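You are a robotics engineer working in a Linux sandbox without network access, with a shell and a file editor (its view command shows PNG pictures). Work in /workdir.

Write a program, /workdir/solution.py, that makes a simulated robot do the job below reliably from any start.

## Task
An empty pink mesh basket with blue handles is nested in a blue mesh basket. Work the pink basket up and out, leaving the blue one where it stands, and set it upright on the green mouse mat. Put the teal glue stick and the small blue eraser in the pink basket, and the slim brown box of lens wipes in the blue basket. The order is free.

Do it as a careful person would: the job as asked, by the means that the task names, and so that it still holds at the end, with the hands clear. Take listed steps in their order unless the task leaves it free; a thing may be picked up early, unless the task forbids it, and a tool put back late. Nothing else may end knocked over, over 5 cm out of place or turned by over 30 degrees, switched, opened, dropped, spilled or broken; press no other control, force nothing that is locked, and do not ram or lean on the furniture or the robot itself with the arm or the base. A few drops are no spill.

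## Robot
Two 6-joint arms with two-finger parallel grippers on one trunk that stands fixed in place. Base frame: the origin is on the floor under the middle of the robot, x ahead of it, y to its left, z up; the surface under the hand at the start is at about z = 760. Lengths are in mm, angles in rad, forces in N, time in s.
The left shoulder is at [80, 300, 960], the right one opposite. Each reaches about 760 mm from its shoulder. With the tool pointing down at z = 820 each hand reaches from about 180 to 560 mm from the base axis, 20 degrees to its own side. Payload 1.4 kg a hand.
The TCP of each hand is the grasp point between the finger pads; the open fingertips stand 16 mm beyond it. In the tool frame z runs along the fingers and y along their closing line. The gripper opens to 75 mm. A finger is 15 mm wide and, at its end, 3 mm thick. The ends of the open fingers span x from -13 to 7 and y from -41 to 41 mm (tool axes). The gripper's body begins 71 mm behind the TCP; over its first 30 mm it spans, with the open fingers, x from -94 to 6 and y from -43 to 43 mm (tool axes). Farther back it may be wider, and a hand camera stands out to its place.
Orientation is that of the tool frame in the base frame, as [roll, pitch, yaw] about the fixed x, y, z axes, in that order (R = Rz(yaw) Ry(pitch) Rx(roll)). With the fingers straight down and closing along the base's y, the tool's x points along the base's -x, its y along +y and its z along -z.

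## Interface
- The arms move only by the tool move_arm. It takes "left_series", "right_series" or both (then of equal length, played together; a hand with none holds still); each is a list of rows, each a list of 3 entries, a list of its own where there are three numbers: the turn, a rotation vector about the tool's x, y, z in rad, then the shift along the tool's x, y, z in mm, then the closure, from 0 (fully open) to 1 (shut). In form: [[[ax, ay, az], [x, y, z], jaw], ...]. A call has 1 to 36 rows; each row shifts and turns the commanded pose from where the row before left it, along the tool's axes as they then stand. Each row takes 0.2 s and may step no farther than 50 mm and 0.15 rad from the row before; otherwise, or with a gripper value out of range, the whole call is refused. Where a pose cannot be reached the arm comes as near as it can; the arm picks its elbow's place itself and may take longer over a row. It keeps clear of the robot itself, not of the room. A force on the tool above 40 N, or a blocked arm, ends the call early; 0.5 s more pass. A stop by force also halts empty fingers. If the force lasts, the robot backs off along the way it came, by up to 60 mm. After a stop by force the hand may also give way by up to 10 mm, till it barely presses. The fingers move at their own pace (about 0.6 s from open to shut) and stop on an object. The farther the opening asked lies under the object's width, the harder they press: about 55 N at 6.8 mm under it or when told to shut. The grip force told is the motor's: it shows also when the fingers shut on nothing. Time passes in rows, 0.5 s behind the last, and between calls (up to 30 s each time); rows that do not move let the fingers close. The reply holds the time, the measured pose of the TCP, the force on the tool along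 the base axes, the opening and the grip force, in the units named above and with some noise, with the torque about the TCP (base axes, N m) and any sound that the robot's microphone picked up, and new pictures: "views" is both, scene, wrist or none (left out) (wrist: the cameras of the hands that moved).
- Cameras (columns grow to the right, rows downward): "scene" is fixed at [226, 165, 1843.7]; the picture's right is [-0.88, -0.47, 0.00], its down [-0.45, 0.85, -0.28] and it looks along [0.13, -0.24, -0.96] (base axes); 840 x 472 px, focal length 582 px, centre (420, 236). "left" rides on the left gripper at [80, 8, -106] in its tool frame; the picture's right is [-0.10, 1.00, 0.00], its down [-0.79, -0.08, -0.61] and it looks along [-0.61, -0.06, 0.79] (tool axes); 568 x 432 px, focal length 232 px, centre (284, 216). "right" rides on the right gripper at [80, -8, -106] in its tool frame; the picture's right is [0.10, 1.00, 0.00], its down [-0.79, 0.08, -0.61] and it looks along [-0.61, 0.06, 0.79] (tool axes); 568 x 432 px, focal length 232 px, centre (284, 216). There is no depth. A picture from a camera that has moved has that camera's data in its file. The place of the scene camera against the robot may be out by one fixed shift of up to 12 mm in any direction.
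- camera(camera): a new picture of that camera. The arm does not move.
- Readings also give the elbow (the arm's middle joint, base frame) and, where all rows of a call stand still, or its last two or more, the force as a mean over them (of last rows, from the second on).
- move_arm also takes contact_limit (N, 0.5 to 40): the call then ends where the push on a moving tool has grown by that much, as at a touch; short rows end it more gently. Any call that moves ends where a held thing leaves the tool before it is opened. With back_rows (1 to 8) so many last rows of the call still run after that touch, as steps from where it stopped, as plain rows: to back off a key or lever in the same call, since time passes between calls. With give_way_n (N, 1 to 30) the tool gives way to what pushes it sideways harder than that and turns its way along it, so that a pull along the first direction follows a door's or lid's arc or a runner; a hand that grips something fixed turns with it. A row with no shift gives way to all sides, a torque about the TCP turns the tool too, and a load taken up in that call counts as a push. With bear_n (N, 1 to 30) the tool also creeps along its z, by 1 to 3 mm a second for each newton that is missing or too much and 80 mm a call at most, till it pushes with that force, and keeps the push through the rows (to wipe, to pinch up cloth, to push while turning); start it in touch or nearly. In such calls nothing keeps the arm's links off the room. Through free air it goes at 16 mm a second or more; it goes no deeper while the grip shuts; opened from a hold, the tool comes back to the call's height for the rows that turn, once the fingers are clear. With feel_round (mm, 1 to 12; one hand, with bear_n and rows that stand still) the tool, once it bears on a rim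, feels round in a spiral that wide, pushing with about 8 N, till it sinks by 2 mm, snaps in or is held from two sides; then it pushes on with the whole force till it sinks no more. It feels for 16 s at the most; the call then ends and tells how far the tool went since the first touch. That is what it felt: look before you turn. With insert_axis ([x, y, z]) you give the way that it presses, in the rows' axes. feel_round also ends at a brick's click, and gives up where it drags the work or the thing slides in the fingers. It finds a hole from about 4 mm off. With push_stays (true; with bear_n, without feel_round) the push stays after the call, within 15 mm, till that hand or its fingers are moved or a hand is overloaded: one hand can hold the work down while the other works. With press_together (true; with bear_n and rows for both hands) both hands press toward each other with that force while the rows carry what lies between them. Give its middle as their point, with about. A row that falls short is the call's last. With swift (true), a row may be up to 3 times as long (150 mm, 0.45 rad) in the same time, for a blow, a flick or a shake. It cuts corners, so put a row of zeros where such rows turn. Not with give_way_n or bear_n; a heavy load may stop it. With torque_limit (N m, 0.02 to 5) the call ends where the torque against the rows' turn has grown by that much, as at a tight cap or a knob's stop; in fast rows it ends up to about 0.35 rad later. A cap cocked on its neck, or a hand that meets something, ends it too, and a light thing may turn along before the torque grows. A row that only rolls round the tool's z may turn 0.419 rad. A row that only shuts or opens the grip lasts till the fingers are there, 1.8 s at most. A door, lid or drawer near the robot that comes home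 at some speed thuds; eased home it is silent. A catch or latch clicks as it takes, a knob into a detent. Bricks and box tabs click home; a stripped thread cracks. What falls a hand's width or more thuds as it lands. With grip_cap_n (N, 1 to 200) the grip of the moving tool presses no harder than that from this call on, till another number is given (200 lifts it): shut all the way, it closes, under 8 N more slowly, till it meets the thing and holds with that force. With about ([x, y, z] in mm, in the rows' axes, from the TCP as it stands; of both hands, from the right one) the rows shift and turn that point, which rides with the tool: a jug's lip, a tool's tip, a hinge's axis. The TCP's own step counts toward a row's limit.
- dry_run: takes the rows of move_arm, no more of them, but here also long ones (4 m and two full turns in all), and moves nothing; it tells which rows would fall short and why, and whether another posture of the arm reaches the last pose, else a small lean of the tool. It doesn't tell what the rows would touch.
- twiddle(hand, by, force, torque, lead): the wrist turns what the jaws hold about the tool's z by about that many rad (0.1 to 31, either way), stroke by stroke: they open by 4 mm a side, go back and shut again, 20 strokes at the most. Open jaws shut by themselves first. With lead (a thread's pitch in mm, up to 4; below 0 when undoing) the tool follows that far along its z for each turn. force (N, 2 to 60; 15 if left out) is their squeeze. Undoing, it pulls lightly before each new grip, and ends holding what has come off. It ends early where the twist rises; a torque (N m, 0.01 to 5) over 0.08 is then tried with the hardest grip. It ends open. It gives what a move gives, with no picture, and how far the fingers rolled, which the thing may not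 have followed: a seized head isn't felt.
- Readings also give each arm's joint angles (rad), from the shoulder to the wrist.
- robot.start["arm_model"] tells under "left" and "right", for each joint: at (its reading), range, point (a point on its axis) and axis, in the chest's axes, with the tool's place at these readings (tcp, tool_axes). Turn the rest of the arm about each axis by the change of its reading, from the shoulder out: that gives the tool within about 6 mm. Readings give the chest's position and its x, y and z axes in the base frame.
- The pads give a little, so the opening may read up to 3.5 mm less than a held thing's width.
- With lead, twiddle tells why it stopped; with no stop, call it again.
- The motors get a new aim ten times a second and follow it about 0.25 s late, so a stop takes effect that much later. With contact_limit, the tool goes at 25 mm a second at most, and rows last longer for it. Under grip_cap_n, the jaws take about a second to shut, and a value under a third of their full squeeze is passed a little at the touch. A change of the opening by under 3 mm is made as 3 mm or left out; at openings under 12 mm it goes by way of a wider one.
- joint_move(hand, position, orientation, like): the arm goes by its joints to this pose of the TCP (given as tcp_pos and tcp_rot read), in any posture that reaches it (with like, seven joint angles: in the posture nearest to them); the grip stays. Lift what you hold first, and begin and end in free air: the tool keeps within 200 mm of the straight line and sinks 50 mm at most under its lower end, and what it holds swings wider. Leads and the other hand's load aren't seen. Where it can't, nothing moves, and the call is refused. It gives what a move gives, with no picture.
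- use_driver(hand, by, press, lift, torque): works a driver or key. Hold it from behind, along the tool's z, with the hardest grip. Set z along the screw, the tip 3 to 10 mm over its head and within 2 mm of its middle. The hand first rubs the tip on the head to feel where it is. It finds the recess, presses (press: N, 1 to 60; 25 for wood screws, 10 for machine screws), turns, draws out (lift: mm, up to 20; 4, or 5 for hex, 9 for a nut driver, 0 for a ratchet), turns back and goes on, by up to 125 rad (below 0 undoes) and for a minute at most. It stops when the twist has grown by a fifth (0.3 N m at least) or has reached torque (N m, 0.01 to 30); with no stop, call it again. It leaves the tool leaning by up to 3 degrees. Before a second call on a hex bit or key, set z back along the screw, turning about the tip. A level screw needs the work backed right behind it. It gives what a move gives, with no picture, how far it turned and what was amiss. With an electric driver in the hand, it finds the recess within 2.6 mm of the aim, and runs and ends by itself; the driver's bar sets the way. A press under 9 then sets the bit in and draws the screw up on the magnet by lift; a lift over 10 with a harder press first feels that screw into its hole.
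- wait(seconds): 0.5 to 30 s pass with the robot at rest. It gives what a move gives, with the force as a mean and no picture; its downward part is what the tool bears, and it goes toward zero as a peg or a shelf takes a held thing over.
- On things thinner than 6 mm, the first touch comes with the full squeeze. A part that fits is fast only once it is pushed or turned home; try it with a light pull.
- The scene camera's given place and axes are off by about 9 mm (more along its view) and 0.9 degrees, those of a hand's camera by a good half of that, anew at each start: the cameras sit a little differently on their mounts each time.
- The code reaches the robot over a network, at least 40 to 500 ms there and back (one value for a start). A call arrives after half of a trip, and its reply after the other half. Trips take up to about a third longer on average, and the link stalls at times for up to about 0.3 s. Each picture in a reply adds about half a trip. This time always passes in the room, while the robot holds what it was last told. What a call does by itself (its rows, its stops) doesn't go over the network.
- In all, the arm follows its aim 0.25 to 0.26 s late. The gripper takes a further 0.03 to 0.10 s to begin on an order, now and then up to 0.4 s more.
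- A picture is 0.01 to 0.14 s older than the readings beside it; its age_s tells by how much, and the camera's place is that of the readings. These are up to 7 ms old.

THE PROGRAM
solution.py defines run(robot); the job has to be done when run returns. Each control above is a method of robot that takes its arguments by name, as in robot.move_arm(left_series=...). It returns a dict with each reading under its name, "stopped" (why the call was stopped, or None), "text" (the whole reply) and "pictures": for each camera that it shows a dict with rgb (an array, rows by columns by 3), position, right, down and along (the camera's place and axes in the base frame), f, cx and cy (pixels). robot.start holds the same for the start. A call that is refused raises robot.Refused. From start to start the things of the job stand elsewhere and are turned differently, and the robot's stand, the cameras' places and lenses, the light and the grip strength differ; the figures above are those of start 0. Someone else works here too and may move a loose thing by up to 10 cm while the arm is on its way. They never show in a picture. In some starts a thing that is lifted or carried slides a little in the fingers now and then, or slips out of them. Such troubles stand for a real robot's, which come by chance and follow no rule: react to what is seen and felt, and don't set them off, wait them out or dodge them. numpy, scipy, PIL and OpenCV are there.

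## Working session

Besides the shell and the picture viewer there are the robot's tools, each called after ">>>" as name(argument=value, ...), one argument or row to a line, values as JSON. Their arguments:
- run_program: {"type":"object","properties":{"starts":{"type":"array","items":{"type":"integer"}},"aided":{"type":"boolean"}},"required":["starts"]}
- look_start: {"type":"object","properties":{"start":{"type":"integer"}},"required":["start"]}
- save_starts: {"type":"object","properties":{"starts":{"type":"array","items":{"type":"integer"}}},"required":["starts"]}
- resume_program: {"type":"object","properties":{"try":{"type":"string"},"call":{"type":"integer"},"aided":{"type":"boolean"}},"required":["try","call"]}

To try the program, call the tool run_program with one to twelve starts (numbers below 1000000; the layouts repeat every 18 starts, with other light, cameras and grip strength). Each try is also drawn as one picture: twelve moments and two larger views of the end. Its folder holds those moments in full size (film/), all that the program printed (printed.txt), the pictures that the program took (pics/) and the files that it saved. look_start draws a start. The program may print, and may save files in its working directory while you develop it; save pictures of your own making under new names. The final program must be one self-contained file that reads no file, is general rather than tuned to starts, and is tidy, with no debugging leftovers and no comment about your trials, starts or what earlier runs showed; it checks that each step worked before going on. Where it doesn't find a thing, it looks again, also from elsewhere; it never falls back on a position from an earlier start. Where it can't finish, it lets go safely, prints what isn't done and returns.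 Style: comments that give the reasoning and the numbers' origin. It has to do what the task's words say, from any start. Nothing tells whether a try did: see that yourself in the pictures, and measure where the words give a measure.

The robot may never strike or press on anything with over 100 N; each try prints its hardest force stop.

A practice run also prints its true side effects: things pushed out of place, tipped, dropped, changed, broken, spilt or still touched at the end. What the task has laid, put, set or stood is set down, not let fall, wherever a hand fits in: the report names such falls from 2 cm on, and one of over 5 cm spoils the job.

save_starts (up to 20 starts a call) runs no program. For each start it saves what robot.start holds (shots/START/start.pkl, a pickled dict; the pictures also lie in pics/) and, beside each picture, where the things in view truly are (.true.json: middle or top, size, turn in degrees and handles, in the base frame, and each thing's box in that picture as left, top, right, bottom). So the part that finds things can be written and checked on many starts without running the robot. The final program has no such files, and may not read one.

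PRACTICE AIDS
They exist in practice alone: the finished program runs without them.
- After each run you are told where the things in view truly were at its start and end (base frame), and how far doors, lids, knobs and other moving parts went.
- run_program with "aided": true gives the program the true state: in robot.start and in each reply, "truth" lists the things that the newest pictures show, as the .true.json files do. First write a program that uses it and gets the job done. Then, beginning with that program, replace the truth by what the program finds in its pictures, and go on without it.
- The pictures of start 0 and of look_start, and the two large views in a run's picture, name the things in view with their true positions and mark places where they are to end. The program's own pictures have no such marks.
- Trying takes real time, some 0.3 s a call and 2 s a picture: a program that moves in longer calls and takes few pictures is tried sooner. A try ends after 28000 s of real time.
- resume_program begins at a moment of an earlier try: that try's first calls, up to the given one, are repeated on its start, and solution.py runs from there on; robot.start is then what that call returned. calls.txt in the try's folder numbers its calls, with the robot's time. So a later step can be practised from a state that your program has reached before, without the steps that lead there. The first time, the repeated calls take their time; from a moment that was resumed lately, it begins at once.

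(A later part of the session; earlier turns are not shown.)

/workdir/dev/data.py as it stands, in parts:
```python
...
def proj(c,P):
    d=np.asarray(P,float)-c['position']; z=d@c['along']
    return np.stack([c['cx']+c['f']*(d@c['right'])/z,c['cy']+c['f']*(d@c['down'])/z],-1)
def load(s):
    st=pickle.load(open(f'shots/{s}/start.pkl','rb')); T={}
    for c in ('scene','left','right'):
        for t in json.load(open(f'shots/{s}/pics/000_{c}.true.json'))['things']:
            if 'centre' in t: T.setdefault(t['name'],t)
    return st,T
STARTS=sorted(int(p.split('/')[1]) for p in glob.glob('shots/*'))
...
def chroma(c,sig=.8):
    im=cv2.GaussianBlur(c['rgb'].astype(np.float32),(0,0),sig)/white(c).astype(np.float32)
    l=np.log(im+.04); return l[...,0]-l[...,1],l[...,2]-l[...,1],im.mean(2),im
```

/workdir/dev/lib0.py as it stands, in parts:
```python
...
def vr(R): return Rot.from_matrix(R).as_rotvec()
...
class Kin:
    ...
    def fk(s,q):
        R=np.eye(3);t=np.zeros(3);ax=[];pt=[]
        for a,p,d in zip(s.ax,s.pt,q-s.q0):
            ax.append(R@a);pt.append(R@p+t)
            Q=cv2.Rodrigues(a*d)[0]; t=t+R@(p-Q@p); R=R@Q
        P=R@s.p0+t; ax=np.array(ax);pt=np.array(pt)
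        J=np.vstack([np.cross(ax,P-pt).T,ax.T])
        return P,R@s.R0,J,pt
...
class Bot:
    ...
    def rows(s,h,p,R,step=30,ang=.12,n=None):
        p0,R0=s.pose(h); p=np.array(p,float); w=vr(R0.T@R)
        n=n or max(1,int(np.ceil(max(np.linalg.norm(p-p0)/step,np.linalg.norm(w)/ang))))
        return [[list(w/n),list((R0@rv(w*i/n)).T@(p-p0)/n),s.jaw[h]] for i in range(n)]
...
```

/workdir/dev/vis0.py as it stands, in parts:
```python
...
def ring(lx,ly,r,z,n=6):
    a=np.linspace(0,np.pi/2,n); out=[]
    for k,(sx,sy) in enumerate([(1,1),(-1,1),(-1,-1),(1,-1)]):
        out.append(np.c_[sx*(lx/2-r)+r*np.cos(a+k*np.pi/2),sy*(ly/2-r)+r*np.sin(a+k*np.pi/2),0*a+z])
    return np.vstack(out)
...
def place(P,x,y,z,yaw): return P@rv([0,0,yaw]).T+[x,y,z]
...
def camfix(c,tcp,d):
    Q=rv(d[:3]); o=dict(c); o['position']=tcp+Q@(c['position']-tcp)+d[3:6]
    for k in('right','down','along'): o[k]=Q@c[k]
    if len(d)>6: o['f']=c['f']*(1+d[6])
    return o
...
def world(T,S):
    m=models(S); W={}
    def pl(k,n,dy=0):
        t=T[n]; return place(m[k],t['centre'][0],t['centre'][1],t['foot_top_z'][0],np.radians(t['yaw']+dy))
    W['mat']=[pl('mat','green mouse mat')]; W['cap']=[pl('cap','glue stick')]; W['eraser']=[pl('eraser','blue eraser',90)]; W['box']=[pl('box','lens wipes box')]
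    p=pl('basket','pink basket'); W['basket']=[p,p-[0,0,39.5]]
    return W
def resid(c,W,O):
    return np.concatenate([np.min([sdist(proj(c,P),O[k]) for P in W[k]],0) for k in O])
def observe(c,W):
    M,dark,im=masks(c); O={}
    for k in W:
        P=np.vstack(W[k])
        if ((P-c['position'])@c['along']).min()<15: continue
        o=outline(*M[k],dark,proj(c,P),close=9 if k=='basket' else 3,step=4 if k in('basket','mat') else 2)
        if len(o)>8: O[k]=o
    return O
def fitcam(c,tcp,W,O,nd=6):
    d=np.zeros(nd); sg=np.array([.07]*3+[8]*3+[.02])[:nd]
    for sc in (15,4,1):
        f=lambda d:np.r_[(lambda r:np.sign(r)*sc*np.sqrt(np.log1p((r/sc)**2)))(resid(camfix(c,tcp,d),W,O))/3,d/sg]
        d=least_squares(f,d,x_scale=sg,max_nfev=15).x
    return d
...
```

```bash
cd /workdir && cat > dev/t11.py <<'E'
from data import *
from lib0 import Kin,Rot,vr
for s in (0,4):
  st,rec=pickle.load(open(f'runs/006_start{s}/log.pkl','rb'))
  for h in('left','right'):
    K=Kin(st,h); qp=K.q0.copy(); qm0=qp.copy(); rows=[]
    for tag,cmd,r in rec:
        if tag in('touch','up'): break
        qm=np.array(r[h+'_joint angles'])[K.idx]; P,R,J,_=K.fk(qm)
        Pm=np.array(r[h+'_tcp_pos']);Rm=Rot.from_euler('xyz',r[h+'_tcp_rot']).as_matrix()
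        e=np.linalg.solve(J,np.r_[cmd[h][0]-Pm,vr(cmd[h][1]@Rm.T)]); qc=qm+e
        rows.append((tag,qc-qp,e,qm-qm0,cmd[h][0]-Pm)); qp=qc; qm0=qm
    big=[r for r in rows if r[0]=='big']; D=np.array([r[1] for r in big]);E=np.array([r[2] for r in big])*1000
    print(s,h,'cmd-meas mrad: pos',np.array([np.median(E[D[:,j]>.05,j]) if (D[:,j]>.05).any() else 0 for j in range(6)]),'neg',np.array([np.median(E[D[:,j]<-.05,j]) if (D[:,j]<-.05).any() else 0 for j in range(6)]))
    if s==0 and h=='right':
        for r in rows[:24]: print('  %-5s'%r[0],'dcmd',(r[1]*1000).round().astype(int),'lag',(r[2]*1000).round().astype(int),'moved',(r[3]*1000).round().astype(int),r[4].round(1))
E
python3 dev/t11.py
```

```text
0 left cmd-meas mrad: pos [ 4.47  7.83 -0.12  4.75  7.81  8.64] neg [-2.79 -8.72 -4.81 -4.99 -3.52 -4.16]
0 right cmd-meas mrad: pos [4.88 9.83 6.15 9.51 3.9  6.01] neg [ -2.77 -10.18  -8.59  -2.    -5.61  -5.86]
  big   dcmd [-149 -170   35  -34  -47 -283] lag [-3 -8 -1  4 -8 -2] moved [-145 -162   36  -39  -39 -281] [-0.5  0.1  2.9]
  small dcmd [  5   0  10 -11   1   5] lag [-1 -7 -3  5 -7  2] moved [  3  -1  12 -12   0   1] [-0.   0.8  3.1]
  small dcmd [ 15 -21  28  -6   2  13] lag [ 6 -8 -3  3 -3  6] moved [  7 -20  28  -4  -2   9] [0.8 2.7 3.4]
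  small dcmd [-3 -1  2 -1  0 -3] lag [ 3 -9 -1  2 -5  2] moved [ 0 -1  0  0  2  0] [0.3 2.  2.9]
  big   dcmd [ 335   64  -72   43 -227 -823] lag [ 6  6  0  0 -4 -7] moved [ 332   49  -73   45 -228 -813] [-0.6  2.6 -2.2]
  wait  dcmd [0 1 0 0 0 0] lag [ 6  7  0  1 -4 -8] moved [0 0 0 0 0 0] [-0.7  2.6 -2.4]
  small dcmd [-38  76 -93  26  -7 -39] lag [ 1 12 -9  1 -5 -3] moved [-33  71 -84  25  -6 -44] [ 1.6  1.4 -2.2]
  small dcmd [   7   82 -145   63    1    7] lag [  5  14 -13   6  -4  -1] moved [   3   80 -141   58    0    5] [ 1.   2.8 -2.1]
  small dcmd [  5 -27  36 -11   0   3] lag [  6 -11  11  -3  -4   0] moved [ 4 -1 12 -2  0  2] [-2.4  2.6  1.5]
  big   dcmd [-318 -207  306 -152  -22  112] lag [ -1 -12   7  -3  -5   6] moved [-311 -206  311 -152  -21  106] [-0.8  0.5  2.6]
  small dcmd [ -9   5 -19  15  -1  -7] lag [ -2  -7 -12   5  -5  -1] moved [-9  0  0  7  0  0] [ 2.6 -0.1  5.6]
  small dcmd [ -2   6 -14  10  -1  -4] lag [ -2  -1 -12  10  -6  -4] moved [ -1   0 -14   5  -1  -1] [ 1.4 -0.2  3.5]
  small dcmd [-36  12  -3   2  -5 -36] lag [ -1   9 -12  10  -5  -3] moved [-37   2  -4   2  -6 -37] [ 0.8  0.1 -0.2]
  big   dcmd [  74   64 -163   69  535 1892] lag [ 5  9 -6  8  3  7] moved [  68   64 -169   71  527 1882] [-0.   1.4 -1.9]
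  wait  dcmd [0 0 0 0 0 0] lag [ 5  9 -6  8  3  7] moved [0 0 0 0 0 0] [-0.   1.4 -1.9]
  small dcmd [-4 -1 -4  2  0 -3] lag [ 4  8 -8 10  3  4] moved [-3  0 -2  0  0  0] [-0.1  1.1 -1. ]
  small dcmd [23  8  2 -4  6 23] lag [ 5 14 -8  6  5  8] moved [22  2  2  0  4 19] [ 0.8  1.4 -3. ]
  small dcmd [-12  -3 -24  26  -3 -11] lag [ -2  11 -13  10   2   2] moved [ -5   0 -19  23   0  -5] [ 0.9 -1.  -0.6]
  big   dcmd [  305  -254   401  -158  -300 -1175] lag [ 5 -8  4 -1 -5 -8] moved [  298  -236   384  -148  -293 -1165] [-1.1  1.9  1. ]
  small dcmd [-2  5 -2 -4 -2 -2] lag [  3  -3   2  -1  -7 -10] moved [ 0  0  0 -4  0  0] [-0.5  1.5  0.2]
  small dcmd [  5 -34  36  -2   1   4] lag [ 4 -5  2 -2 -5 -6] moved [  4 -31  36   0   0   0] [-0.   1.8  1. ]
  small dcmd [ 20 -44  75 -29   4  21] lag [ 5 -5  2 -3 -2  1] moved [ 19 -44  75 -29   1  13] [-0.1  1.8  0.9]
  big   dcmd [ -21  689 -979  453  307 1691] lag [  1  15 -13  11   6   6] moved [ -17  669 -965  439  299 1687] [ 0.  -0.4 -3.3]
  wait  dcmd [-1  0 -1  1  0  1] lag [  2  16 -14  12   6   6] moved [-2  0  0  0  0  0] [ 0.  -0.  -3.2]
4 left cmd-meas mrad: pos [ 4.77 11.77  2.68  3.83  7.3   3.26] neg [ -2.81  -8.47 -21.08  -3.84  -4.67  -4.28]
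4 right cmd-meas mrad: pos [2.43 7.29 4.36 9.64 6.52 0.83] neg [ -3.63 -11.54  -7.38   3.52  -5.44  -8.15]
```

```bash
cd /workdir
cat > dev/t12.py <<'E'
from vis0 import *
from collections import defaultdict
S=pickle.load(open('dev/S.pkl','rb')); S['hr']=1;S['hz']=83; acc=defaultdict(list); tips=defaultdict(list)
for s in STARTS:
    st,T=load(s); W=world(T,S)
    for h,c in st['pictures'].items():
        tcp=np.array(st[h+'_tcp_pos']) if h!='scene' else c['position']
        a,b,l,im=chroma(c); O=observe(c,W)
        if h!='scene':
            R=Rot.from_euler('xyz',st[h+'_tcp_rot']).as_matrix(); row=[]
            dark=(l<.45)&(abs(a)<.15)&(abs(b)<.2); dark=cv2.morphologyEx(dark.astype(np.uint8),cv2.MORPH_OPEN,np.ones((2,2)))
            for sg in(-1,1):
                u,v=proj(c,tcp+R@[-1,sg*38.5,16]).astype(int); win=dark[v-22:v+45,u-30:u+31]
                n,lab,stt,_=cv2.connectedComponentsWithStats(win); k=1+np.argmax(stt[1:,4]); ys,xs=np.nonzero(lab==k); top=ys.min()
                row+=[xs[ys<top+5].mean()+.5-30+u,top+v-22]
                row[-2:]=np.array(row[-2:])-proj(c,tcp+R@[-1,sg*38.5,16])
            tips[h].append(row); m=np.zeros_like(dark); m[260:300,190:225]=1; acc['finger'].append([np.median(x[(m>0)&(dark>0)]) for x in(a,b,l)])
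        if len(O)<2: continue
        d=fitcam(c,tcp,W,O); c2=camfix(c,tcp,d)
        if np.median(abs(resid(c2,W,O)))>1: continue
        pb=T['pink basket']['centre']; lift=lambda P:place(P,pb[0],pb[1],800,-np.pi/2)
        regs={k:W[k][0] for k in O if k!='basket'}
        if h=='scene': regs['pinkfloor']=lift(ring(60,30,5,3)); regs['desk']=ring(40,40,5,760)+[pb[0],pb[1]+130,0]
        for k,P in regs.items():
            m=np.zeros(a.shape,np.uint8); cv2.fillConvexPoly(m,cv2.convexHull(proj(c2,P).astype(np.int32)),1); m=cv2.erode(m,np.ones((5,5)))>0
            if m.sum()>10: acc[k+' '+h[0]].append([np.median(x[m]) for x in(a,b,l)])
for k in sorted(acc): v=np.array(acc[k]); print('%-12s'%k,len(v),'a',np.percentile(v[:,0],[0,10,50,90,100]),'b',np.percentile(v[:,1],[0,10,50,90,100]),'l',np.percentile(v[:,2],[0,50,100]))
for h in tips:
    t=np.array(tips[h]); print(h,'median',np.median(t,0),'sd',t.std(0),'spacing',(t[:,2]-t[:,0]).round(0),'roll',(t[:,3]-t[:,1]).round(0))
st=load(5)[0]; c=st['pictures']['scene']
for u,v in[(150,48),(125,25),(712,165),(740,118),(690,115),(690,75),(750,310)]:
    r=c['along']+c['right']*(u-420)/c['f']+c['down']*(v-236)/c['f']; print((u,v),c['position']+r*(760-c['position'][2])/r[2])
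E
python3 dev/t12.py
```

```text
box l        14 a [0.16 0.21 0.25 0.28 0.29] b [-0.06 -0.05 -0.05 -0.03 -0.03] l [0.22 0.34 0.45]
box s        34 a [0.16 0.23 0.25 0.27 0.3 ] b [-0.06 -0.05 -0.04 -0.03 -0.01] l [0.25 0.4  0.48]
cap r        24 a [-0.77 -0.75 -0.69 -0.64 -0.62] b [0.02 0.03 0.07 0.08 0.08] l [0.24 0.33 0.44]
cap s        23 a [-0.68 -0.6  -0.57 -0.49 -0.44] b [0.02 0.07 0.08 0.08 0.08] l [0.32 0.5  0.55]
desk s       36 a [-0.01 -0.   -0.    0.06  0.18] b [-0.02 -0.01 -0.    0.05  0.09] l [0.46 1.01 1.25]
eraser r     36 a [-0.11 -0.1  -0.09 -0.09 -0.09] b [0.29 0.29 0.3  0.3  0.3 ] l [0.65 0.81 0.9 ]
eraser s     34 a [-0.1  -0.1  -0.09 -0.09 -0.09] b [0.28 0.29 0.29 0.3  0.3 ] l [0.61 0.81 0.84]
finger       72 a [-0.06 -0.02 -0.    0.01  0.03] b [-0.06 -0.05 -0.01  0.01  0.03] l [0.16 0.2  0.23]
mat l        12 a [0.02 0.05 0.07 0.1  0.1 ] b [-0.    0.04  0.05  0.06  0.06] l [0.48 0.56 0.59]
mat r        36 a [-0.29 -0.27 -0.26 -0.24 -0.23] b [-2.38 -2.29 -1.93 -1.71 -1.51] l [0.18 0.23 0.28]
mat s        36 a [-0.29 -0.27 -0.26 -0.25 -0.25] b [-2.17 -2.14 -2.04 -1.83 -1.52] l [0.24 0.27 0.28]
pinkfloor s  36 a [0.11 0.12 0.12 0.12 0.13] b [0.07 0.07 0.07 0.08 0.08] l [0.96 1.   1.03]
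right median [-2.73 -7.47  5.65 -6.33] sd [6.24 5.64 4.68 5.23] spacing [ 7. -1.  3. 15. 15.  9.  9. 20. 12.  9.  8. 12.  7.  2. 10.  3.  7. 16.  7.  5. 11.  5. 11.  5. 15.  9.  8.  5. 13. 13. 12.  8.  2.  2. 12. 13.] roll [ 2.  0.  3.  4.  1.  4.  2.  2.  3.  3.  2.  3.  4.  2.  3.  2.  3.  1. -2.  1.  2.  2.  1.  2.  2.  1.  2.  4.  4.  4.  2.  3.  2.  1.  3.  2.]
left median [-6.47 -5.63  3.88 -7.1 ] sd [4.79 5.81 4.93 6.25] spacing [ 3. 10.  7.  7. 15. 13.  7. 16.  7.  6.  2. 10.  3.  2.  8. 13.  9. 15. 11. 14.  8.  1.  8.  8. 19.  4. 15. 13.  6. 12.  8.  9. 14. 16.  6. 11.] roll [-1. -2. -2.  0. -2.  1. -1. -3. -2.  2. -2. -2. -1. -0. -3. -2. -0. -2. -2. -1. -2. -1. -2. -3. -2. -1. -3. -1. -2. -3. -1. -3. -1. -4. -1.  0.]
(150, 48) [651.62 810.09 760.  ]
(125, 25) [695.79 898.07 760.  ]
(712, 165) [ 732.32 -572.68  760.  ]
(740, 118) [ 873.89 -618.41  760.  ]
(690, 115) [ 847.87 -502.87  760.  ]
(690, 75) [ 957.24 -485.4   760.  ]
(750, 310) [ 413.74 -702.2   760.  ]
```

```bash
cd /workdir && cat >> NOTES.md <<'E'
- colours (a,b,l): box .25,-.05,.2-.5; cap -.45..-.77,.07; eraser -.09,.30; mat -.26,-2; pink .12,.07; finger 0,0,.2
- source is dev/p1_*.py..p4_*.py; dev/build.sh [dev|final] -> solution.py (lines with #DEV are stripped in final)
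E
cat > dev/p1_geom.py <<'E'
"""Lift the pink basket out of the blue one, set it on the mat, and sort three things into the two.

The scene camera gives a first map. The hands sit degrees off their readings, so every picture of a
hand's camera is used twice: the outlines of the things correct the map, and they correct the arm's
joint readings (a Kalman filter holds both). Grips and places are chosen by reach and by the room
that they leave round the hand. Every step is checked, and is done again from a new look if it failed.

Lengths are in mm and angles in rad; a pose is a 4 x 4 matrix in the base frame.
"""
from itertools import product

import cv2
import numpy as np
from scipy.linalg import block_diag
from scipy.ndimage import map_coordinates
from scipy.spatial.transform import Rotation

X, Y, Z = np.eye(3)
DEG = np.pi / 180
DESK = 760.0  # height of the desk, from the task


class Setback(Exception):
    """A step did not work out; the text tells why."""


# ---------------------------------------------------------------- geometry

def turn(vector):
    return cv2.Rodrigues(np.asarray(vector, float))[0]


def turn_of(matrix):
    return Rotation.from_matrix(matrix).as_rotvec()


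def pose(position=(0, 0, 0), axes=np.eye(3)):
    T = np.eye(4)
    T[:3, :3], T[:3, 3] = axes, position
    return T


def apply(T, points):
    return points @ T[:3, :3].T + T[:3, 3]


def shifted(T, shift):
    return pose(T[:3, 3] + shift, T[:3, :3])


def nudged(T, step):
    """T after a step: a shift (three numbers), then a turn about T's own origin (three more)."""
    return pose(T[:3, 3] + step[:3], turn(step[3:]) @ T[:3, :3])


def step_between(A, B):
    return np.r_[B[:3, 3] - A[:3, 3], turn_of(B[:3, :3] @ A[:3, :3].T)]


def distance(A, B):
    return np.linalg.norm(A[:3, 3] - B[:3, 3])


def angle(A, B):
    return np.arccos(np.clip((np.sum(A[:3, :3] * B[:3, :3]) - 1) / 2, -1, 1))


def heading_of(direction):
    return np.arctan2(direction[1], direction[0])


def variances(shift, tilt):
    """Covariance of a step from the standard deviations of its shift and its turn."""
    return np.diag(np.r_[np.ones(3) * shift, np.ones(3) * tilt] ** 2)


def ring(length, width, radius, z):
    """Points round a level rectangle with rounded corners, also along its straight sides."""
    corners = []
    for quarter, (sx, sy) in enumerate([(1, 1), (-1, 1), (-1, -1), (1, -1)]):
        for a in np.linspace(0, 90 * DEG, 6 if radius > 2 else 2) + quarter * 90 * DEG:
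            corners.append([sx * (length / 2 - radius) + radius * np.cos(a),
                            sy * (width / 2 - radius) + radius * np.sin(a), z])
    corners = np.array(corners)
    return np.vstack([np.linspace(a, b, 1 + int(np.linalg.norm(b - a) / 20), endpoint=False)
                      for a, b in zip(corners, np.roll(corners, -1, 0))])


def beyond_box(points, half):
    """Signed distance of points from a box (or a rectangle) about the origin."""
    over = np.abs(points) - half
    return np.linalg.norm(np.maximum(over, 0), axis=-1) + np.minimum(over.max(axis=-1), 0)


# ---------------------------------------------------------------- the things

class Thing:
    """What a thing looks like, how it can lie, and where it is believed to be (pose, or None)."""
    size = None       # along its own x (the longest), y and z
    colour = None     # mask that gives its outline
    hallmark = None   # mask that tells it from the other things
    good_fit = 0.6    # share of its visible outline that a picture has to bear out

    def __init__(self, name, hulls, rests):
        self.name = name
        self.hulls = hulls    # convex point sets; together they make its coloured part
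        self.body = np.vstack(hulls)
        self.rests = rests    # poses in which it can lie on a level surface at z = 0
        self.pose = None

    def lowest(self, T):
        return apply(T, self.body)[:, 2].min()


class Mat(Thing):
    size, colour, hallmark = np.array([250., 199., 2.]), "green", "green"

    def __init__(self):
        super().__init__("green mouse mat", [ring(250, 199, 13.5, 2)], [pose()])

    def room(self, points):
        return np.full(points.shape[:-1], np.inf)


class Basket(Thing):
    """One basket, or several nested ones. The origin is the middle of the lowest one's underside."""
    # Measured on the baskets: outline over the folded handles, outline of the foot, and heights.
    size, colour = np.array([164., 128., 84.]), "basket"
    FOOT, WALL_TOP, WALL_HEIGHT = np.array([121., 90.]), np.array([160., 124.]), 79.0
    FLOOR, NESTING = 3.0, 40.0
    good_fit = 0.45   # the desk shows through the slats, which breaks up the outline

    def __init__(self, name, hallmark, count=1):
        hull = np.vstack([ring(*self.FOOT, 10.5, 0), ring(*self.size[:2], 23, 80),
                          ring(*self.size[:2] - 1, 22.5, self.size[2])])
        super().__init__(name, [hull + Z * self.NESTING * k for k in range(count)], [pose()])
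        self.hallmark = hallmark

    def half_at(self, height):
        """Half the length and width between the sloping walls."""
        share = np.clip(height / self.WALL_HEIGHT, 0, 1)[..., None]
        return (self.FOOT + share * (self.WALL_TOP - self.FOOT)) / 2

    def room(self, points):
        """Distance of points from the walls, from within or from without."""
        local, rooms = apply(np.linalg.inv(self.pose), points), []
        for k in range(len(self.hulls)):
            height = local[..., 2] - self.NESTING * k
            radius = np.interp(height, [0, self.WALL_HEIGHT], [10, 21])
            aside = beyond_box(local[..., :2], self.half_at(height) - radius[..., None]) - radius
            rooms.append(np.hypot(aside, np.maximum(height - self.size[2] + 2, 0)) - 2)
        return np.min(rooms, axis=0)

    def holds(self, T):
        local = apply(np.linalg.inv(self.pose), T[:3, 3])
        return local[2] < self.WALL_HEIGHT and np.all(np.abs(local[:2]) < self.half_at(local[2]))


class Item(Thing):
    """A small thing that the fingers take across its length. The origin is its middle."""

    def __init__(self, name, size, colour, squeeze):
        self.size, self.colour, self.hallmark, self.squeeze = np.array(size), colour, colour, squeeze
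        length, width, height = size
        block = np.vstack([ring(length, width, 1, z) for z in (-height / 2, height / 2)])
        super().__init__(name, [block], [pose(Z * height / 2), pose(Z * width / 2, turn(X * 90 * DEG))])

    def stands(self, T):
        return abs(T[2, 0]) > 0.7

    def room(self, points):
        return beyond_box(apply(np.linalg.inv(self.pose), points), self.size / 2)


class Stick(Item):
    """The glue stick. Only its teal cap, the last 38 mm along its x, stands out from the desk."""

    def __init__(self):
        super().__init__("glue stick", (97., 24., 24.), "teal", 15)
        upright = pose(Z * 48.5, turn(-Y * 90 * DEG))

        def part(*heights):
            return apply(np.linalg.inv(upright), np.vstack([ring(24, 24, 12, z) for z in heights]))

        self.hulls, self.body = [part(59, 96)], part(0, 24, 48, 72, 97)
        self.rests = [upright, pose(Z * 12)]

    def room(self, points):
        local = apply(np.linalg.inv(self.pose), points)
        along, out = local[..., 0], np.hypot(local[..., 1], local[..., 2])
        return beyond_box(np.stack([along, out], -1), self.size[:2] / 2)

E
cat > dev/p2_arm.py <<'E'

# ---------------------------------------------------------------- the arms

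FULL_OPENING = 75.0
TIP = np.array([0., 0., 16.])   # middle between the fingers' ends, in tool axes
# A finger is a wedge: straight on the camera's side (x = 7), flaring on the other. Rows of tool z,
# x of the back edge and thickness, measured in pictures that one hand took of the other.
FINGER = [(16, -9, 3), (4, -27, 5), (-8, -45, 8), (-20, -63, 14), (-32, -85, 21), (-45, -90, 27),
          (-58, -92, 27), (-70, -92, 27)]
HAND_BODY = np.vstack(
    [ring(100, 100, 1, z) - X * 44 for z in (-72, -86, -100)]             # the rail
    + [ring(70, 70, 35, z) - X * 44 for z in (-120, -150, -180)]          # the motor
    + [ring(w, w, w / 2, z) + X * 80 for w, z in ((16, -88), (40, -106))]   # the camera
    + [np.linspace([0, 0, -104], [70, 0, -104], 8)])                      # its stalk


def hand_points(opening):
    """Points on the hand's surface, in tool axes."""
    fingers = [[x, side * (opening / 2 + y), z]
               for z, back, thickness in FINGER for x in np.linspace(7, back, 2 - back // 12)
               for side in (-1, 1) for y in (0, thickness)]
    return np.vstack([fingers, HAND_BODY])


def hand_at(tip, heading, pitch, roll=0.0):
    """Tool pose with the fingers' ends at tip, leaning ahead along the heading (away from the
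    camera) by pitch and to the heading's left by roll."""
    axes = turn(Z * heading) @ turn(X * roll) @ turn(-Y * pitch) @ np.diag([-1., 1., -1.])
    return pose(tip - axes @ TIP, axes)


def backed(T, length):
    """The tool pose drawn back along the fingers."""
    return shifted(T, -length * T[:3, 2])


class Arm:
    """One arm. Poses and postures that go in and out are true ones, as far as the errors are known."""

    def __init__(self, robot, side):
        self.robot, self.side = robot, side
        start = robot.start
        model = start["arm_model"][side]
        chest = pose(start["chest position"], np.transpose(start["chest axes"]))
        self.joints = [i for i, axis in enumerate(model["axis"]) if any(axis)]
        axes = np.array(model["axis"])[self.joints] @ chest[:3, :3].T
        self.axes = axes / np.linalg.norm(axes, axis=1, keepdims=True)
        self.pivots = apply(chest, np.array(model["point"])[self.joints])
        self.home_q = np.array(model["at"])[self.joints]
        self.home = chest @ pose(model["tcp"], turn(turn_of(np.transpose(model["tool_axes"]))))
        # Stay 0.08 rad off the stops, and keep the elbow bent (it is straight at a reading of 0.24).
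        self.limits = np.array(model["range"])[self.joints] + [0.08, -0.08]
        self.limits[2, 0] = 0.55
        self.offsets = np.zeros(6)   # true joint angles less their readings
        self.slack = np.zeros(6)     # the step of the tool that the offsets don't explain
        self.jaw = 0.0
        self.load = None             # the held thing
        self.hold = None             # its pose in tool axes
        self.note(start)
        self.mount = np.linalg.inv(self.read) @ camera_pose(start["pictures"][side])

    def note(self, reply):
        tilt = Rotation.from_euler("xyz", reply[self.side + "_tcp_rot"]).as_matrix()
        self.read = pose(reply[self.side + "_tcp_pos"], tilt)
        self.q = np.array(reply[self.side + "_joint angles"])[self.joints]
        self.opening = reply[self.side + "_opening"]

    def chain(self, q):
        """Tool pose at these joint angles, and the step it takes for a turn of each joint."""
        T, axes, pivots = np.eye(4), [], []
        for axis, pivot, change in zip(self.axes, self.pivots, q - self.home_q):
            axes.append(T[:3, :3] @ axis)
            pivots.append(apply(T, pivot))
            swing = turn(axis * change)
            T = T @ pose(pivot - swing @ pivot, swing)
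        T = T @ self.home
        return T, np.vstack([np.cross(axes, T[:3, 3] - np.array(pivots)).T, np.transpose(axes)])

    @property
    def posture(self):
        return self.q + self.offsets

    @property
    def tool(self):
        error = step_between(self.chain(self.q)[0], self.chain(self.posture)[0])
        return nudged(self.read, error + self.slack)

    def bearing(self, point):
        return heading_of(point - self.pivots[0])

    def solve(self, T):
        """Posture that gives a tool pose (damped least squares), or None."""
        T = nudged(T, -self.slack)
        # Begin with the arm turned to the point and the wrist rolled to the heading.
        q, bearing = self.home_q.copy(), self.bearing(T[:3, 3])
        q[0] = bearing * self.axes[0, 2]
        q[5] = ((heading_of(-T[:3, 0]) - bearing + np.pi) % (2 * np.pi) - np.pi) * self.axes[5, 2]
        weight = np.array([1, 1, 1, 200, 200, 200])   # a turn counts like a shift at the wrist's length
        for _ in range(25):
            q = np.clip(q, *(self.limits.T + self.offsets))
            now, rates = self.chain(q)
            miss, rates = step_between(now, T) * weight, rates * weight[:, None]
            if np.linalg.norm(miss) < 0.3:
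                return q
            change = np.linalg.solve(rates.T @ rates + 50 * np.eye(6), rates.T @ miss)
            q = q + change * min(1, 0.4 / np.abs(change).max())
        return None

    def within_reach(self, T, lean=40 * DEG):
        """T, or T with the fingers leaning outward just enough to reach it; None if that fails."""
        outward = turn(Z * self.bearing(T[:3, 3])) @ -Y
        for tilt in np.arange(0, lean + DEG, 4 * DEG):
            leaning = nudged(T, np.r_[0, 0, 0, outward * tilt])
            if self.solve(leaning) is not None:
                return leaning
        return None

    def posture_for(self, T):
        T = self.within_reach(T)
        if T is None:
            raise Setback(f"the {self.side} hand can't reach a place on its way")
        return self.solve(T)

    def command(self, rows, **options):
        reply = self.robot.move_arm(**{self.side + "_series": rows}, **options)
        self.note(reply)
        dev_move(self, rows, options, reply)  #DEV
        return reply["stopped"]

    def play(self, postures, pace, **options):
        """Run through postures at pace mm a row; tell whether the robot stopped early.

        The rows begin where the tool is, not where it was told to be, so a move also takes
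        back what the soft joints have left over from the last one."""
        rows, last = [], self.q
        for q in np.array(postures) - self.offsets:
            reach = np.linalg.norm(self.chain((q + last) / 2)[1][:3] @ (q - last))
            count = 1 + int(max(reach / pace, np.abs(q - last).sum() / 0.14))   # a row may turn 0.15
            poses = [self.chain(between)[0] for between in np.linspace(last, q, count + 1)]
            for A, B in zip(poses, poses[1:]):
                step = np.linalg.inv(A) @ B
                rows.append([turn_of(step[:3, :3]).tolist(), step[:3, 3].tolist(), self.jaw])
            last = q
        stopped = any(self.command(rows[i:i + 36], **options) for i in range(0, len(rows), 36))
        if self.load and not self.grips(self.load, self.hold):
            lost, self.load = self.load, None
            lost.pose = None
            raise Setback(f"the {lost.name} slipped out of the fingers")
        return stopped

    def line(self, T, pace, **options):
        """Move the tool along a straight line; tell whether the robot stopped early."""
        goal = self.within_reach(T)
        start = self.tool
        step = step_between(start, T if goal is None else goal)
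        shares = np.linspace(0, 1, 2 + int(np.linalg.norm(step[:3]) / 25))[1:]
        return self.play([self.posture_for(nudged(start, step * s)) for s in shares], pace, **options)

    def go(self, T, pace=15, within=2.0):
        """Move straight to T, and correct what friction leaves."""
        for _ in range(3):
            if self.line(T, pace):
                raise Setback(f"the {self.side} hand ran into something")
            if distance(self.tool, T) < within:
                return

    def feel_to(self, T):
        """Move slowly to T or to the first touch; 4 N is just above what friction makes of the reading."""
        return self.line(T, 4, contact_limit=4)

    def set_jaw(self, opening, **options):
        self.jaw = float(np.clip(1 - opening / FULL_OPENING, 0, 1))
        self.command([[[0, 0, 0], [0, 0, 0], self.jaw]] * 3, **options)

    def grips(self, thing, hold):
        """Does the opening fit the thing? It may read 3.5 mm less than what is held."""
        if isinstance(thing, Basket):
            return 0.8 < self.opening < 12   # the wall is 2.5 mm thick, the handle 6 mm
        return -6 < self.opening - width_across(thing, hold) < 8

    def points(self):
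        """Points on the hand and on what it holds, in tool axes."""
        hand = hand_points(self.opening)
        return np.vstack([hand, apply(self.hold, self.load.body)]) if self.load else hand


def width_across(thing, hold):
    """Width of a thing between the fingers, for its pose in tool axes."""
    return thing.size[np.argmax(np.abs(hold[1, :3]))]

E
cat > dev/p3_see.py <<'E'

# ---------------------------------------------------------------- pictures

def camera_pose(picture):
    axes = np.transpose([picture["right"], picture["down"], picture["along"]])
    return pose(picture["position"], turn(turn_of(axes)))


def disc(radius):
    return cv2.getStructuringElement(cv2.MORPH_ELLIPSE, (2 * int(radius) + 1,) * 2)


def beyond_outline(corners, points):
    """Signed distance in pixels of points from the convex outline round the corners."""
    hull = corners[cv2.convexHull(corners.astype(np.float32), returnPoints=False).ravel()]
    side = np.roll(hull, -1, 0) - hull
    normal = side[:, ::-1] * [1, -1] / np.maximum(np.hypot(*side.T), 1e-9)[:, None]
    return (points @ normal.T - (hull * normal).sum(axis=1)).max(axis=1)


class View:
    """A picture, sorted by colour. Poses that go in are in the camera's axes."""

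    def __init__(self, picture, arm=None):
        self.arm = arm   # the arm that carries the camera
        self.f, self.centre = picture["f"], np.array([picture["cx"], picture["cy"]])
        self.shape = picture["rgb"].shape[:2]
        rgb = cv2.GaussianBlur(picture["rgb"].astype(np.float32), (0, 0), 0.8)
        self.rgb = rgb / self.desk_colour(rgb, camera_pose(picture))
        red, green, blue = self.rgb.transpose(2, 0, 1)
        # Colour ratios against the desk don't change with light, shade or the camera's cast. As
        # (redness, blueness): desk and fingers (0, 0), mat (-0.26, -2), box (0.25, -0.05), eraser
        # (-0.09, 0.3), cap (-0.6, 0.07), pink basket (0.12, 0.07), blue basket (-0.2, 0.15).
        # The limits lie between these; 0.04 keeps the grain of dark pixels small.
        redness, blueness = (np.log((c + 0.04) / (green + 0.04)) for c in (red, blue))
        light, vividness = self.rgb.mean(axis=2), np.hypot(redness, blueness)
        self.black = ((light < 0.38) & (vividness < 0.12)).astype(np.uint8)
        robot = cv2.morphologyEx(self.black, cv2.MORPH_OPEN, disc(3))
        self.hidden = cv2.dilate(robot, disc(4))
        self.hidden[:4] = self.hidden[-4:] = self.hidden[:, :4] = self.hidden[:, -4:] = 1
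        masks = {
            "green": blueness < -0.5,
            "brown": (redness > 0.13) & (blueness < 0.02) & (blueness > -0.2) & (light < 0.8),
            "blue": (blueness > 0.19) & (redness > -0.2) & (redness < 0.02),
            "teal": (redness < -0.38) & (blueness > -0.15) & (blueness < 0.2),
            "basket": (blueness > 0.03) & (vividness > 0.06) & (blue - green > 0.02) & (redness > -0.4),
            "pink": (redness > 0.07) & (blueness > 0.04) & (blueness < 0.14),
            "slate": (redness < -0.13) & (redness > -0.38) & (blueness > 0.08) & (blueness < 0.22)}
        self.masks = {name: cv2.morphologyEx(mask.astype(np.uint8), cv2.MORPH_OPEN, np.ones((3, 3)))
                      for name, mask in masks.items()}
        # Blur leaves the middle of an edge in place in plain differences, unlike in the ratios.
        self.contrasts = {"green": green - blue, "brown": red - green, "blue": blue - green,
                          "teal": green - red, "basket": blue - green}

    def desk_colour(self, rgb, camera):
        """The desk is the bright, grey majority of what lies in the plane before the robot."""
        plane = np.mgrid[330:750:6, -600:600:6, DESK:DESK + 1].reshape(3, -1).T
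        u, v = self.project(np.linalg.inv(camera), plane).astype(int).T
        inside = (u >= 0) & (u < self.shape[1]) & (v >= 0) & (v < self.shape[0])
        pixels = rgb[v[inside], u[inside]] if inside.sum() > 200 else rgb.reshape(-1, 3)
        pixels = pixels[pixels.min(axis=1) >= 0.65 * pixels.max(axis=1)]
        return np.median(pixels[pixels[:, 1] >= 0.8 * np.percentile(pixels[:, 1], 90)], axis=0)

    def project(self, T, points):
        """Pixels of those points that lie in front of the camera."""
        points = apply(T, points)
        points = points[points[:, 2] > 10]
        return self.centre + self.f * points[:, :2] / points[:, 2:]

    def rays(self, pixels):
        return np.c_[(pixels - self.centre) / self.f, np.ones(len(pixels))]

    def silhouette(self, T, hulls):
        mask = np.zeros(self.shape, np.uint8)
        for hull in hulls:
            corners = self.project(T, hull)
            if len(corners) > 2:
                cv2.fillConvexPoly(mask, cv2.convexHull(corners.astype(np.int32)), 1)
        return mask

    def trace(self, thing, T, hidden):
        """Points on the edge of the thing's colour, within 30 mm of where T puts it."""
        expected = self.silhouette(T, thing.hulls)
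        pixels_per_mm = self.f / np.linalg.norm(T[:3, 3])
        away = cv2.distanceTransform(1 - expected, cv2.DIST_L2, 3) / pixels_per_mm
        mask = self.masks[thing.colour] & (away < 30)
        gap = 2 + 3 * pixels_per_mm if thing.colour == "basket" else 1   # bridges the slits
        mask = cv2.morphologyEx(mask, cv2.MORPH_CLOSE, disc(gap))
        contours = cv2.findContours(mask, cv2.RETR_EXTERNAL, cv2.CHAIN_APPROX_NONE)[0]
        least = max([0.1 * cv2.contourArea(c) for c in contours] + [25])
        edge = [np.zeros((0, 2))]
        for contour in (c[:, 0] for c in contours if cv2.contourArea(c) >= least):
            side = np.roll(contour, -3, 0) - np.roll(contour, 3, 0)
            outward = side[:, ::-1] * [-1, 1] / np.maximum(np.hypot(*side.T), 1)[:, None]
            u, v = contour.T
            keep = (hidden[v, u] == 0) & (away[v, u] < 30 - 2 / pixels_per_mm)
            contour, outward = contour[keep], outward[keep]
            # Put each point where the contrast falls most steeply within 3 pixels.
            offsets = np.arange(-2.5, 3.6, 0.5)
            probes = contour[:, None] + offsets[:, None] * outward[:, None]
            fall = -np.diff(map_coordinates(self.contrasts[thing.colour], probes.T[::-1], order=1).T)
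            fall = np.maximum(fall - 0.5 * fall.max(axis=1, keepdims=True), 0) + 1e-9
            edge.append(contour + 0.5 + outward * (fall @ (offsets[1:] - 0.25) / fall.sum(axis=1))[:, None])
        return np.vstack(edge)

    def match(self, thing, placed, prior, hidden):
        """Fit the thing's silhouette to the picture.

        placed(d) is its pose for the unknowns d, which have the covariance prior. Gives the share
        of the visible outline that fits, d and its covariance; None if too little is in view."""
        count = len(prior)
        edge = self.trace(thing, placed(np.zeros(count)), hidden)
        if len(edge) < 25:
            return None
        sample = edge[::1 + len(edge) // 200]

        def misses(d):
            # A last unknown lets the whole edge lie a little inside or outside, as blur makes it.
            T = placed(d[:count])
            outlines = [corners for corners in (self.project(T, h) for h in thing.hulls) if len(corners) > 2]
            return np.min([beyond_outline(c, sample) for c in outlines] or [np.full(len(sample), 99.)], 0) - d[-1]

        stiffness = np.linalg.inv(block_diag(prior, 0.5 ** 2))
        probes = np.diag(np.r_[np.sqrt(np.diag(prior)), 0.5] * 0.01)
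        d = np.zeros(count + 1)
        for tolerance in (20, 20, 10, 10, 5, 5, 3, 2, 2, 1.2, 1.2, 1.2):   # pixels; farther points count less
            miss = misses(d)
            rates = np.transpose([(misses(d + probe) - miss) / probe.sum() for probe in probes])
            trust = 1 / (1 + (miss / tolerance) ** 2)
            # Neighbours err alike, so an outline counts as 20 measurements of 0.6 pixels.
            weighted = rates.T * trust * 20 / len(sample) / 0.6 ** 2
            covariance = np.linalg.inv(weighted @ rates + stiffness)
            d = d - covariance @ (weighted @ miss + stiffness @ d)
        mask = self.silhouette(placed(d[:count]), thing.hulls)
        rim = mask > cv2.erode(mask, disc(1), borderValue=0)
        visible = np.count_nonzero(rim & (hidden == 0))
        if visible < max(25, 0.3 * np.count_nonzero(rim)):
            return None
        dev_match(self, thing, edge, placed(d[:count]), trust.mean() * len(edge) / visible, visible / np.count_nonzero(rim))  #DEV
        return trust.mean() * len(edge) / visible, d[:count], covariance[:count, :count]

    def fingertips(self, mount, opening):
        """The camera's mount, shifted till the fingers' ends lie where the picture shows them."""
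        dark = cv2.morphologyEx(self.black, cv2.MORPH_OPEN, np.ones((2, 2)))
        sides, goals = [], []
        for side in (-1, 1):
            corner = np.array([[6, side * (opening / 2 + 1.7), TIP[2]]])   # the end's edge next to the camera
            u, v = self.project(np.linalg.inv(mount), corner)[0].astype(int)
            # 25 pixels are three times the mount's error; the finger comes in from below.
            _, labels, stats, _ = cv2.connectedComponentsWithStats(dark[v - 25:v + 45, u - 30:u + 30])
            rows, columns = np.nonzero(labels == np.argmax(np.r_[0, stats[1:, cv2.CC_STAT_AREA]]))
            end = rows < rows.min() + 5
            if rows.min() == 0 or np.ptp(columns[end]) > 14:
                return None   # something dark lies behind the finger
            ray = mount[:3, :3] @ self.rays(np.array([[u - 29.5 + columns[end].mean(), v - 25 + rows.min()]]))[0]
            across = np.eye(3) - np.outer(ray, ray) / (ray @ ray)
            sides.append(across)
            goals.append(across @ corner[0])
        return pose(np.linalg.solve(sum(sides), sum(goals)), mount[:3, :3])


# ---------------------------------------------------------------- the map

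class World:
    """Where the things are and how the cameras and arms err, with one covariance for it all."""
    SLACK = variances(2.0, 0.35 * DEG)   # play and sag of an arm, beyond its joints' offsets
    ANYWHERE = np.diag([40, 40, 30 * DEG]) ** 2   # x, y and turn of a thing that is seen anew
    CREEP = np.diag([0.7, 0.7, 0.3 * DEG]) ** 2   # how far a thing may have got unnoticed

    def __init__(self, robot, arms, things):
        self.robot, self.things = robot, things
        self.scene = camera_pose(robot.start["pictures"]["scene"])
        blocks = {"scene": variances(7, 0.7 * DEG)}
        for arm in arms:
            # By the task the hand errs by several degrees but the fingertips by millimetres only:
            # offsets of 3 degrees in the joints, which largely cancel at the fingers.
            free, rates = np.eye(6) * (3 * DEG) ** 2, arm.chain(arm.q)[1][:3]
            gain = free @ rates.T @ np.linalg.inv(rates @ free @ rates.T + np.eye(3) * 4 ** 2)
            blocks[arm] = block_diag(free - gain @ rates @ free, self.SLACK)
        blocks.update({thing: self.ANYWHERE for thing in things})
        ends = np.cumsum([len(block) for block in blocks.values()])
        self.index = {key: np.arange(end - len(blocks[key]), end) for key, end in zip(blocks, ends)}
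        self.covariance = block_diag(*blocks.values())
        self.last_look = {arm: arm.read for arm in arms}

    def view(self, arm=None):
        """A new picture of an arm's camera, or of the scene camera."""
        name = arm.side if arm else "scene"
        reply = self.robot.camera(camera=name)
        dev_view(self, arm, reply)  #DEV
        if arm:
            # The slack is another one after a move, the more so the farther the arm went.
            kept = 0.8 * np.exp(-distance(arm.read, self.last_look[arm]) / 150)
            self.last_look[arm], arm.slack = arm.read, arm.slack * kept
            self.covariance = self.faded(self.index[arm][6:], kept, self.SLACK)
        return View(reply["pictures"][name], arm)

    def faded(self, index, kept, fresh):
        """The covariance with some unknowns partly (or, with kept = 0, wholly) drawn anew."""
        covariance = self.covariance.copy()
        covariance[index] *= kept
        covariance[:, index] *= kept
        covariance[np.ix_(index, index)] += (1 - kept ** 2) * fresh
        return covariance

    def put(self, thing, T):
        """Note that a thing has been moved to about T."""
        thing.pose = T
        self.covariance = self.faded(self.index[thing], 0, self.ANYWHERE / 16)

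    def camera(self, view):
        return view.arm.tool @ view.arm.mount if view.arm else self.scene

    def hidden(self, view, thing, T):
        """Where the edge of a thing at T can't be told: behind the robot, behind nearer things,
        and before things of its own colour."""
        to_camera, cover = np.linalg.inv(self.camera(view)), np.zeros(view.shape, np.uint8)
        others = {other: other.pose for other in self.things if other.pose is not None}
        if view.arm and view.arm.load:
            others[view.arm.load] = view.arm.tool @ view.arm.hold
        depth = np.linalg.norm(apply(to_camera @ T, thing.body.mean(axis=0)))
        for other, place in others.items():
            if other is thing or isinstance(other, Mat) or isinstance(other, Basket) and other.pose is not None \
                    and isinstance(thing, Item) and other.holds(T):
                continue
            nearer = np.linalg.norm(apply(to_camera @ place, other.body.mean(axis=0))) < depth
            if nearer or isinstance(thing, Mat) or thing.colour == "basket" and other.colour in ("basket", "blue"):
                cover |= view.silhouette(to_camera @ place, [other.body])
        return view.hidden | cv2.dilate(cover, disc(3))

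    def fit(self, view, thing, T, covariance):
        """Fit a thing near T together with the camera. Gives (quality, pose, change, covariance)
        for accept, or None if the picture doesn't bear it out."""
        arm = view.arm
        anchor, mount = (arm.tool, arm.mount) if arm else (self.scene, np.eye(4))
        rates = np.zeros((9, len(covariance)))   # the anchor's step and the thing's, by all unknowns
        rates[:6, self.index[arm or "scene"]] = np.c_[arm.chain(arm.posture)[1], np.eye(6)] if arm else np.eye(6)
        rates[6:, self.index[thing]] = np.eye(3)
        prior = rates @ covariance @ rates.T

        def placed(d):
            return np.linalg.inv(nudged(anchor, d[:6]) @ mount) @ nudged(T, np.r_[d[6:8], 0, 0, 0, d[8]])

        found = view.match(thing, placed, prior, self.hidden(view, thing, T))
        if found is None:
            return None
        quality, d, posterior = found
        dev_fit(thing, quality, d, d @ np.linalg.solve(prior, d))  #DEV
        if quality < thing.good_fit or d @ np.linalg.solve(prior, d) > 30:   # 30: once in 2000 by chance
            return None
        gain = covariance @ rates.T @ np.linalg.inv(prior)
        return quality, T, gain @ d, covariance - gain @ (prior - posterior) @ gain.T

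    def accept(self, thing, fit):
        _, thing.pose, change, self.covariance = fit
        for key, index in self.index.items():
            d = change[index]
            if key == "scene":
                self.scene = nudged(self.scene, d)
            elif isinstance(key, Arm):
                key.offsets, key.slack = key.offsets + d[:6], key.slack + d[6:]
            elif key.pose is not None:
                key.pose = nudged(key.pose, np.r_[d[:2], 0, 0, 0, d[2]])

    def guesses(self, view, thing):
        """Poses of a thing that might explain the patches of its colour."""
        camera = self.camera(view)
        mask = cv2.morphologyEx(view.masks[thing.hallmark], cv2.MORPH_CLOSE, disc(4))
        patches = cv2.findContours(mask, cv2.RETR_EXTERNAL, cv2.CHAIN_APPROX_NONE)[0]
        for patch, rest in product(sorted(patches, key=cv2.contourArea)[-6:], thing.rests):
            shape = apply(rest, thing.hulls[-1])
            middle = (shape.max(axis=0) + shape.min(axis=0)) / 2
            rays = view.rays(patch[:, 0] + 0.5) @ camera[:3, :3].T
            if rays[:, 2].max() > -0.1:
                continue
            spots = camera[:3, 3] + rays * ((DESK + middle[2] - camera[2, 3]) / rays[:, 2:])
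            (x, y), sides, degrees = cv2.minAreaRect(spots[:, :2].astype(np.float32))
            # Only what an arm can reach, and what has about the right size, is worth a fit.
            if not (150 < x < 780 and abs(y) < 700 and 0.4 < max(sides) / np.ptp(shape, axis=0).max() < 2.5):
                continue
            for quarter in range(4 if abs(middle[0]) > 1 else 2):
                T = pose([x, y, DESK], turn(Z * (degrees + 90 * quarter) * DEG))
                yield T @ pose(-middle * [1, 1, 0]) @ rest

    def observe(self, view, wanted=()):
        """Correct the map by a picture; wanted things are also sought elsewhere in it than where
        they were. Gives the things that were seen."""
        seen = []
        for thing in self.things:   # the large ones come first: they tell most about the camera
            index = self.index[thing]
            self.covariance[np.ix_(index, index)] += self.CREEP
            anew = self.faded(index, 0, self.ANYWHERE)
            fit = thing.pose is not None and self.fit(view, thing, thing.pose, self.covariance)
            if not fit and thing.pose is not None:
                fit = self.fit(view, thing, thing.pose, anew)
                fit = fit and fit[0] > thing.good_fit + 0.1 and fit
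            if not fit and thing in wanted:
                fits = [self.fit(view, thing, T, anew) for T in self.guesses(view, thing)]
                fit = max(filter(None, fits), key=lambda f: f[0], default=None)
            if fit:
                self.accept(thing, fit)
                seen.append(thing)
        dev_seen(self, view, seen, wanted)  #DEV
        return seen

    def observe_load(self, view, prior):
        """Correct how the thing sits in the fingers; prior is the covariance of that in tool axes."""
        arm, to_camera = view.arm, np.linalg.inv(view.arm.mount)
        found = view.match(arm.load, lambda d: to_camera @ nudged(arm.hold, d), prior, view.hidden)
        dev_load(arm, found)  #DEV
        if found and found[0] > arm.load.good_fit:
            arm.hold = nudged(arm.hold, found[1])

    def room(self, points, ignored=()):
        """Least distance of a set of points (or of each of several sets) from the things."""
        rooms = [thing.room(points).min(axis=-1) for thing in self.things
                 if thing.pose is not None and thing not in ignored]
        return np.min(rooms, axis=0)

E
cat > dev/hooks.py <<'E'

# ---- development hooks (not part of the final program)
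import os, pickle, time
DEV = dict(n=0, truth={}, log=[], t=0, over=None, out=None, draw=True, verbose=False, dir='.', matches=[])
def dlog(*a):
    if DEV['out'] is None: DEV['out'] = open(DEV['dir'] + '/dev.txt', 'w')
    print(*a, file=DEV['out'], flush=True)
def f1(v): return np.array2string(np.asarray(v, float), precision=1, suppress_small=True, max_line_width=200)
def dev_move(arm, rows, options, reply):
    DEV['t'] = reply['t']; s = arm.side
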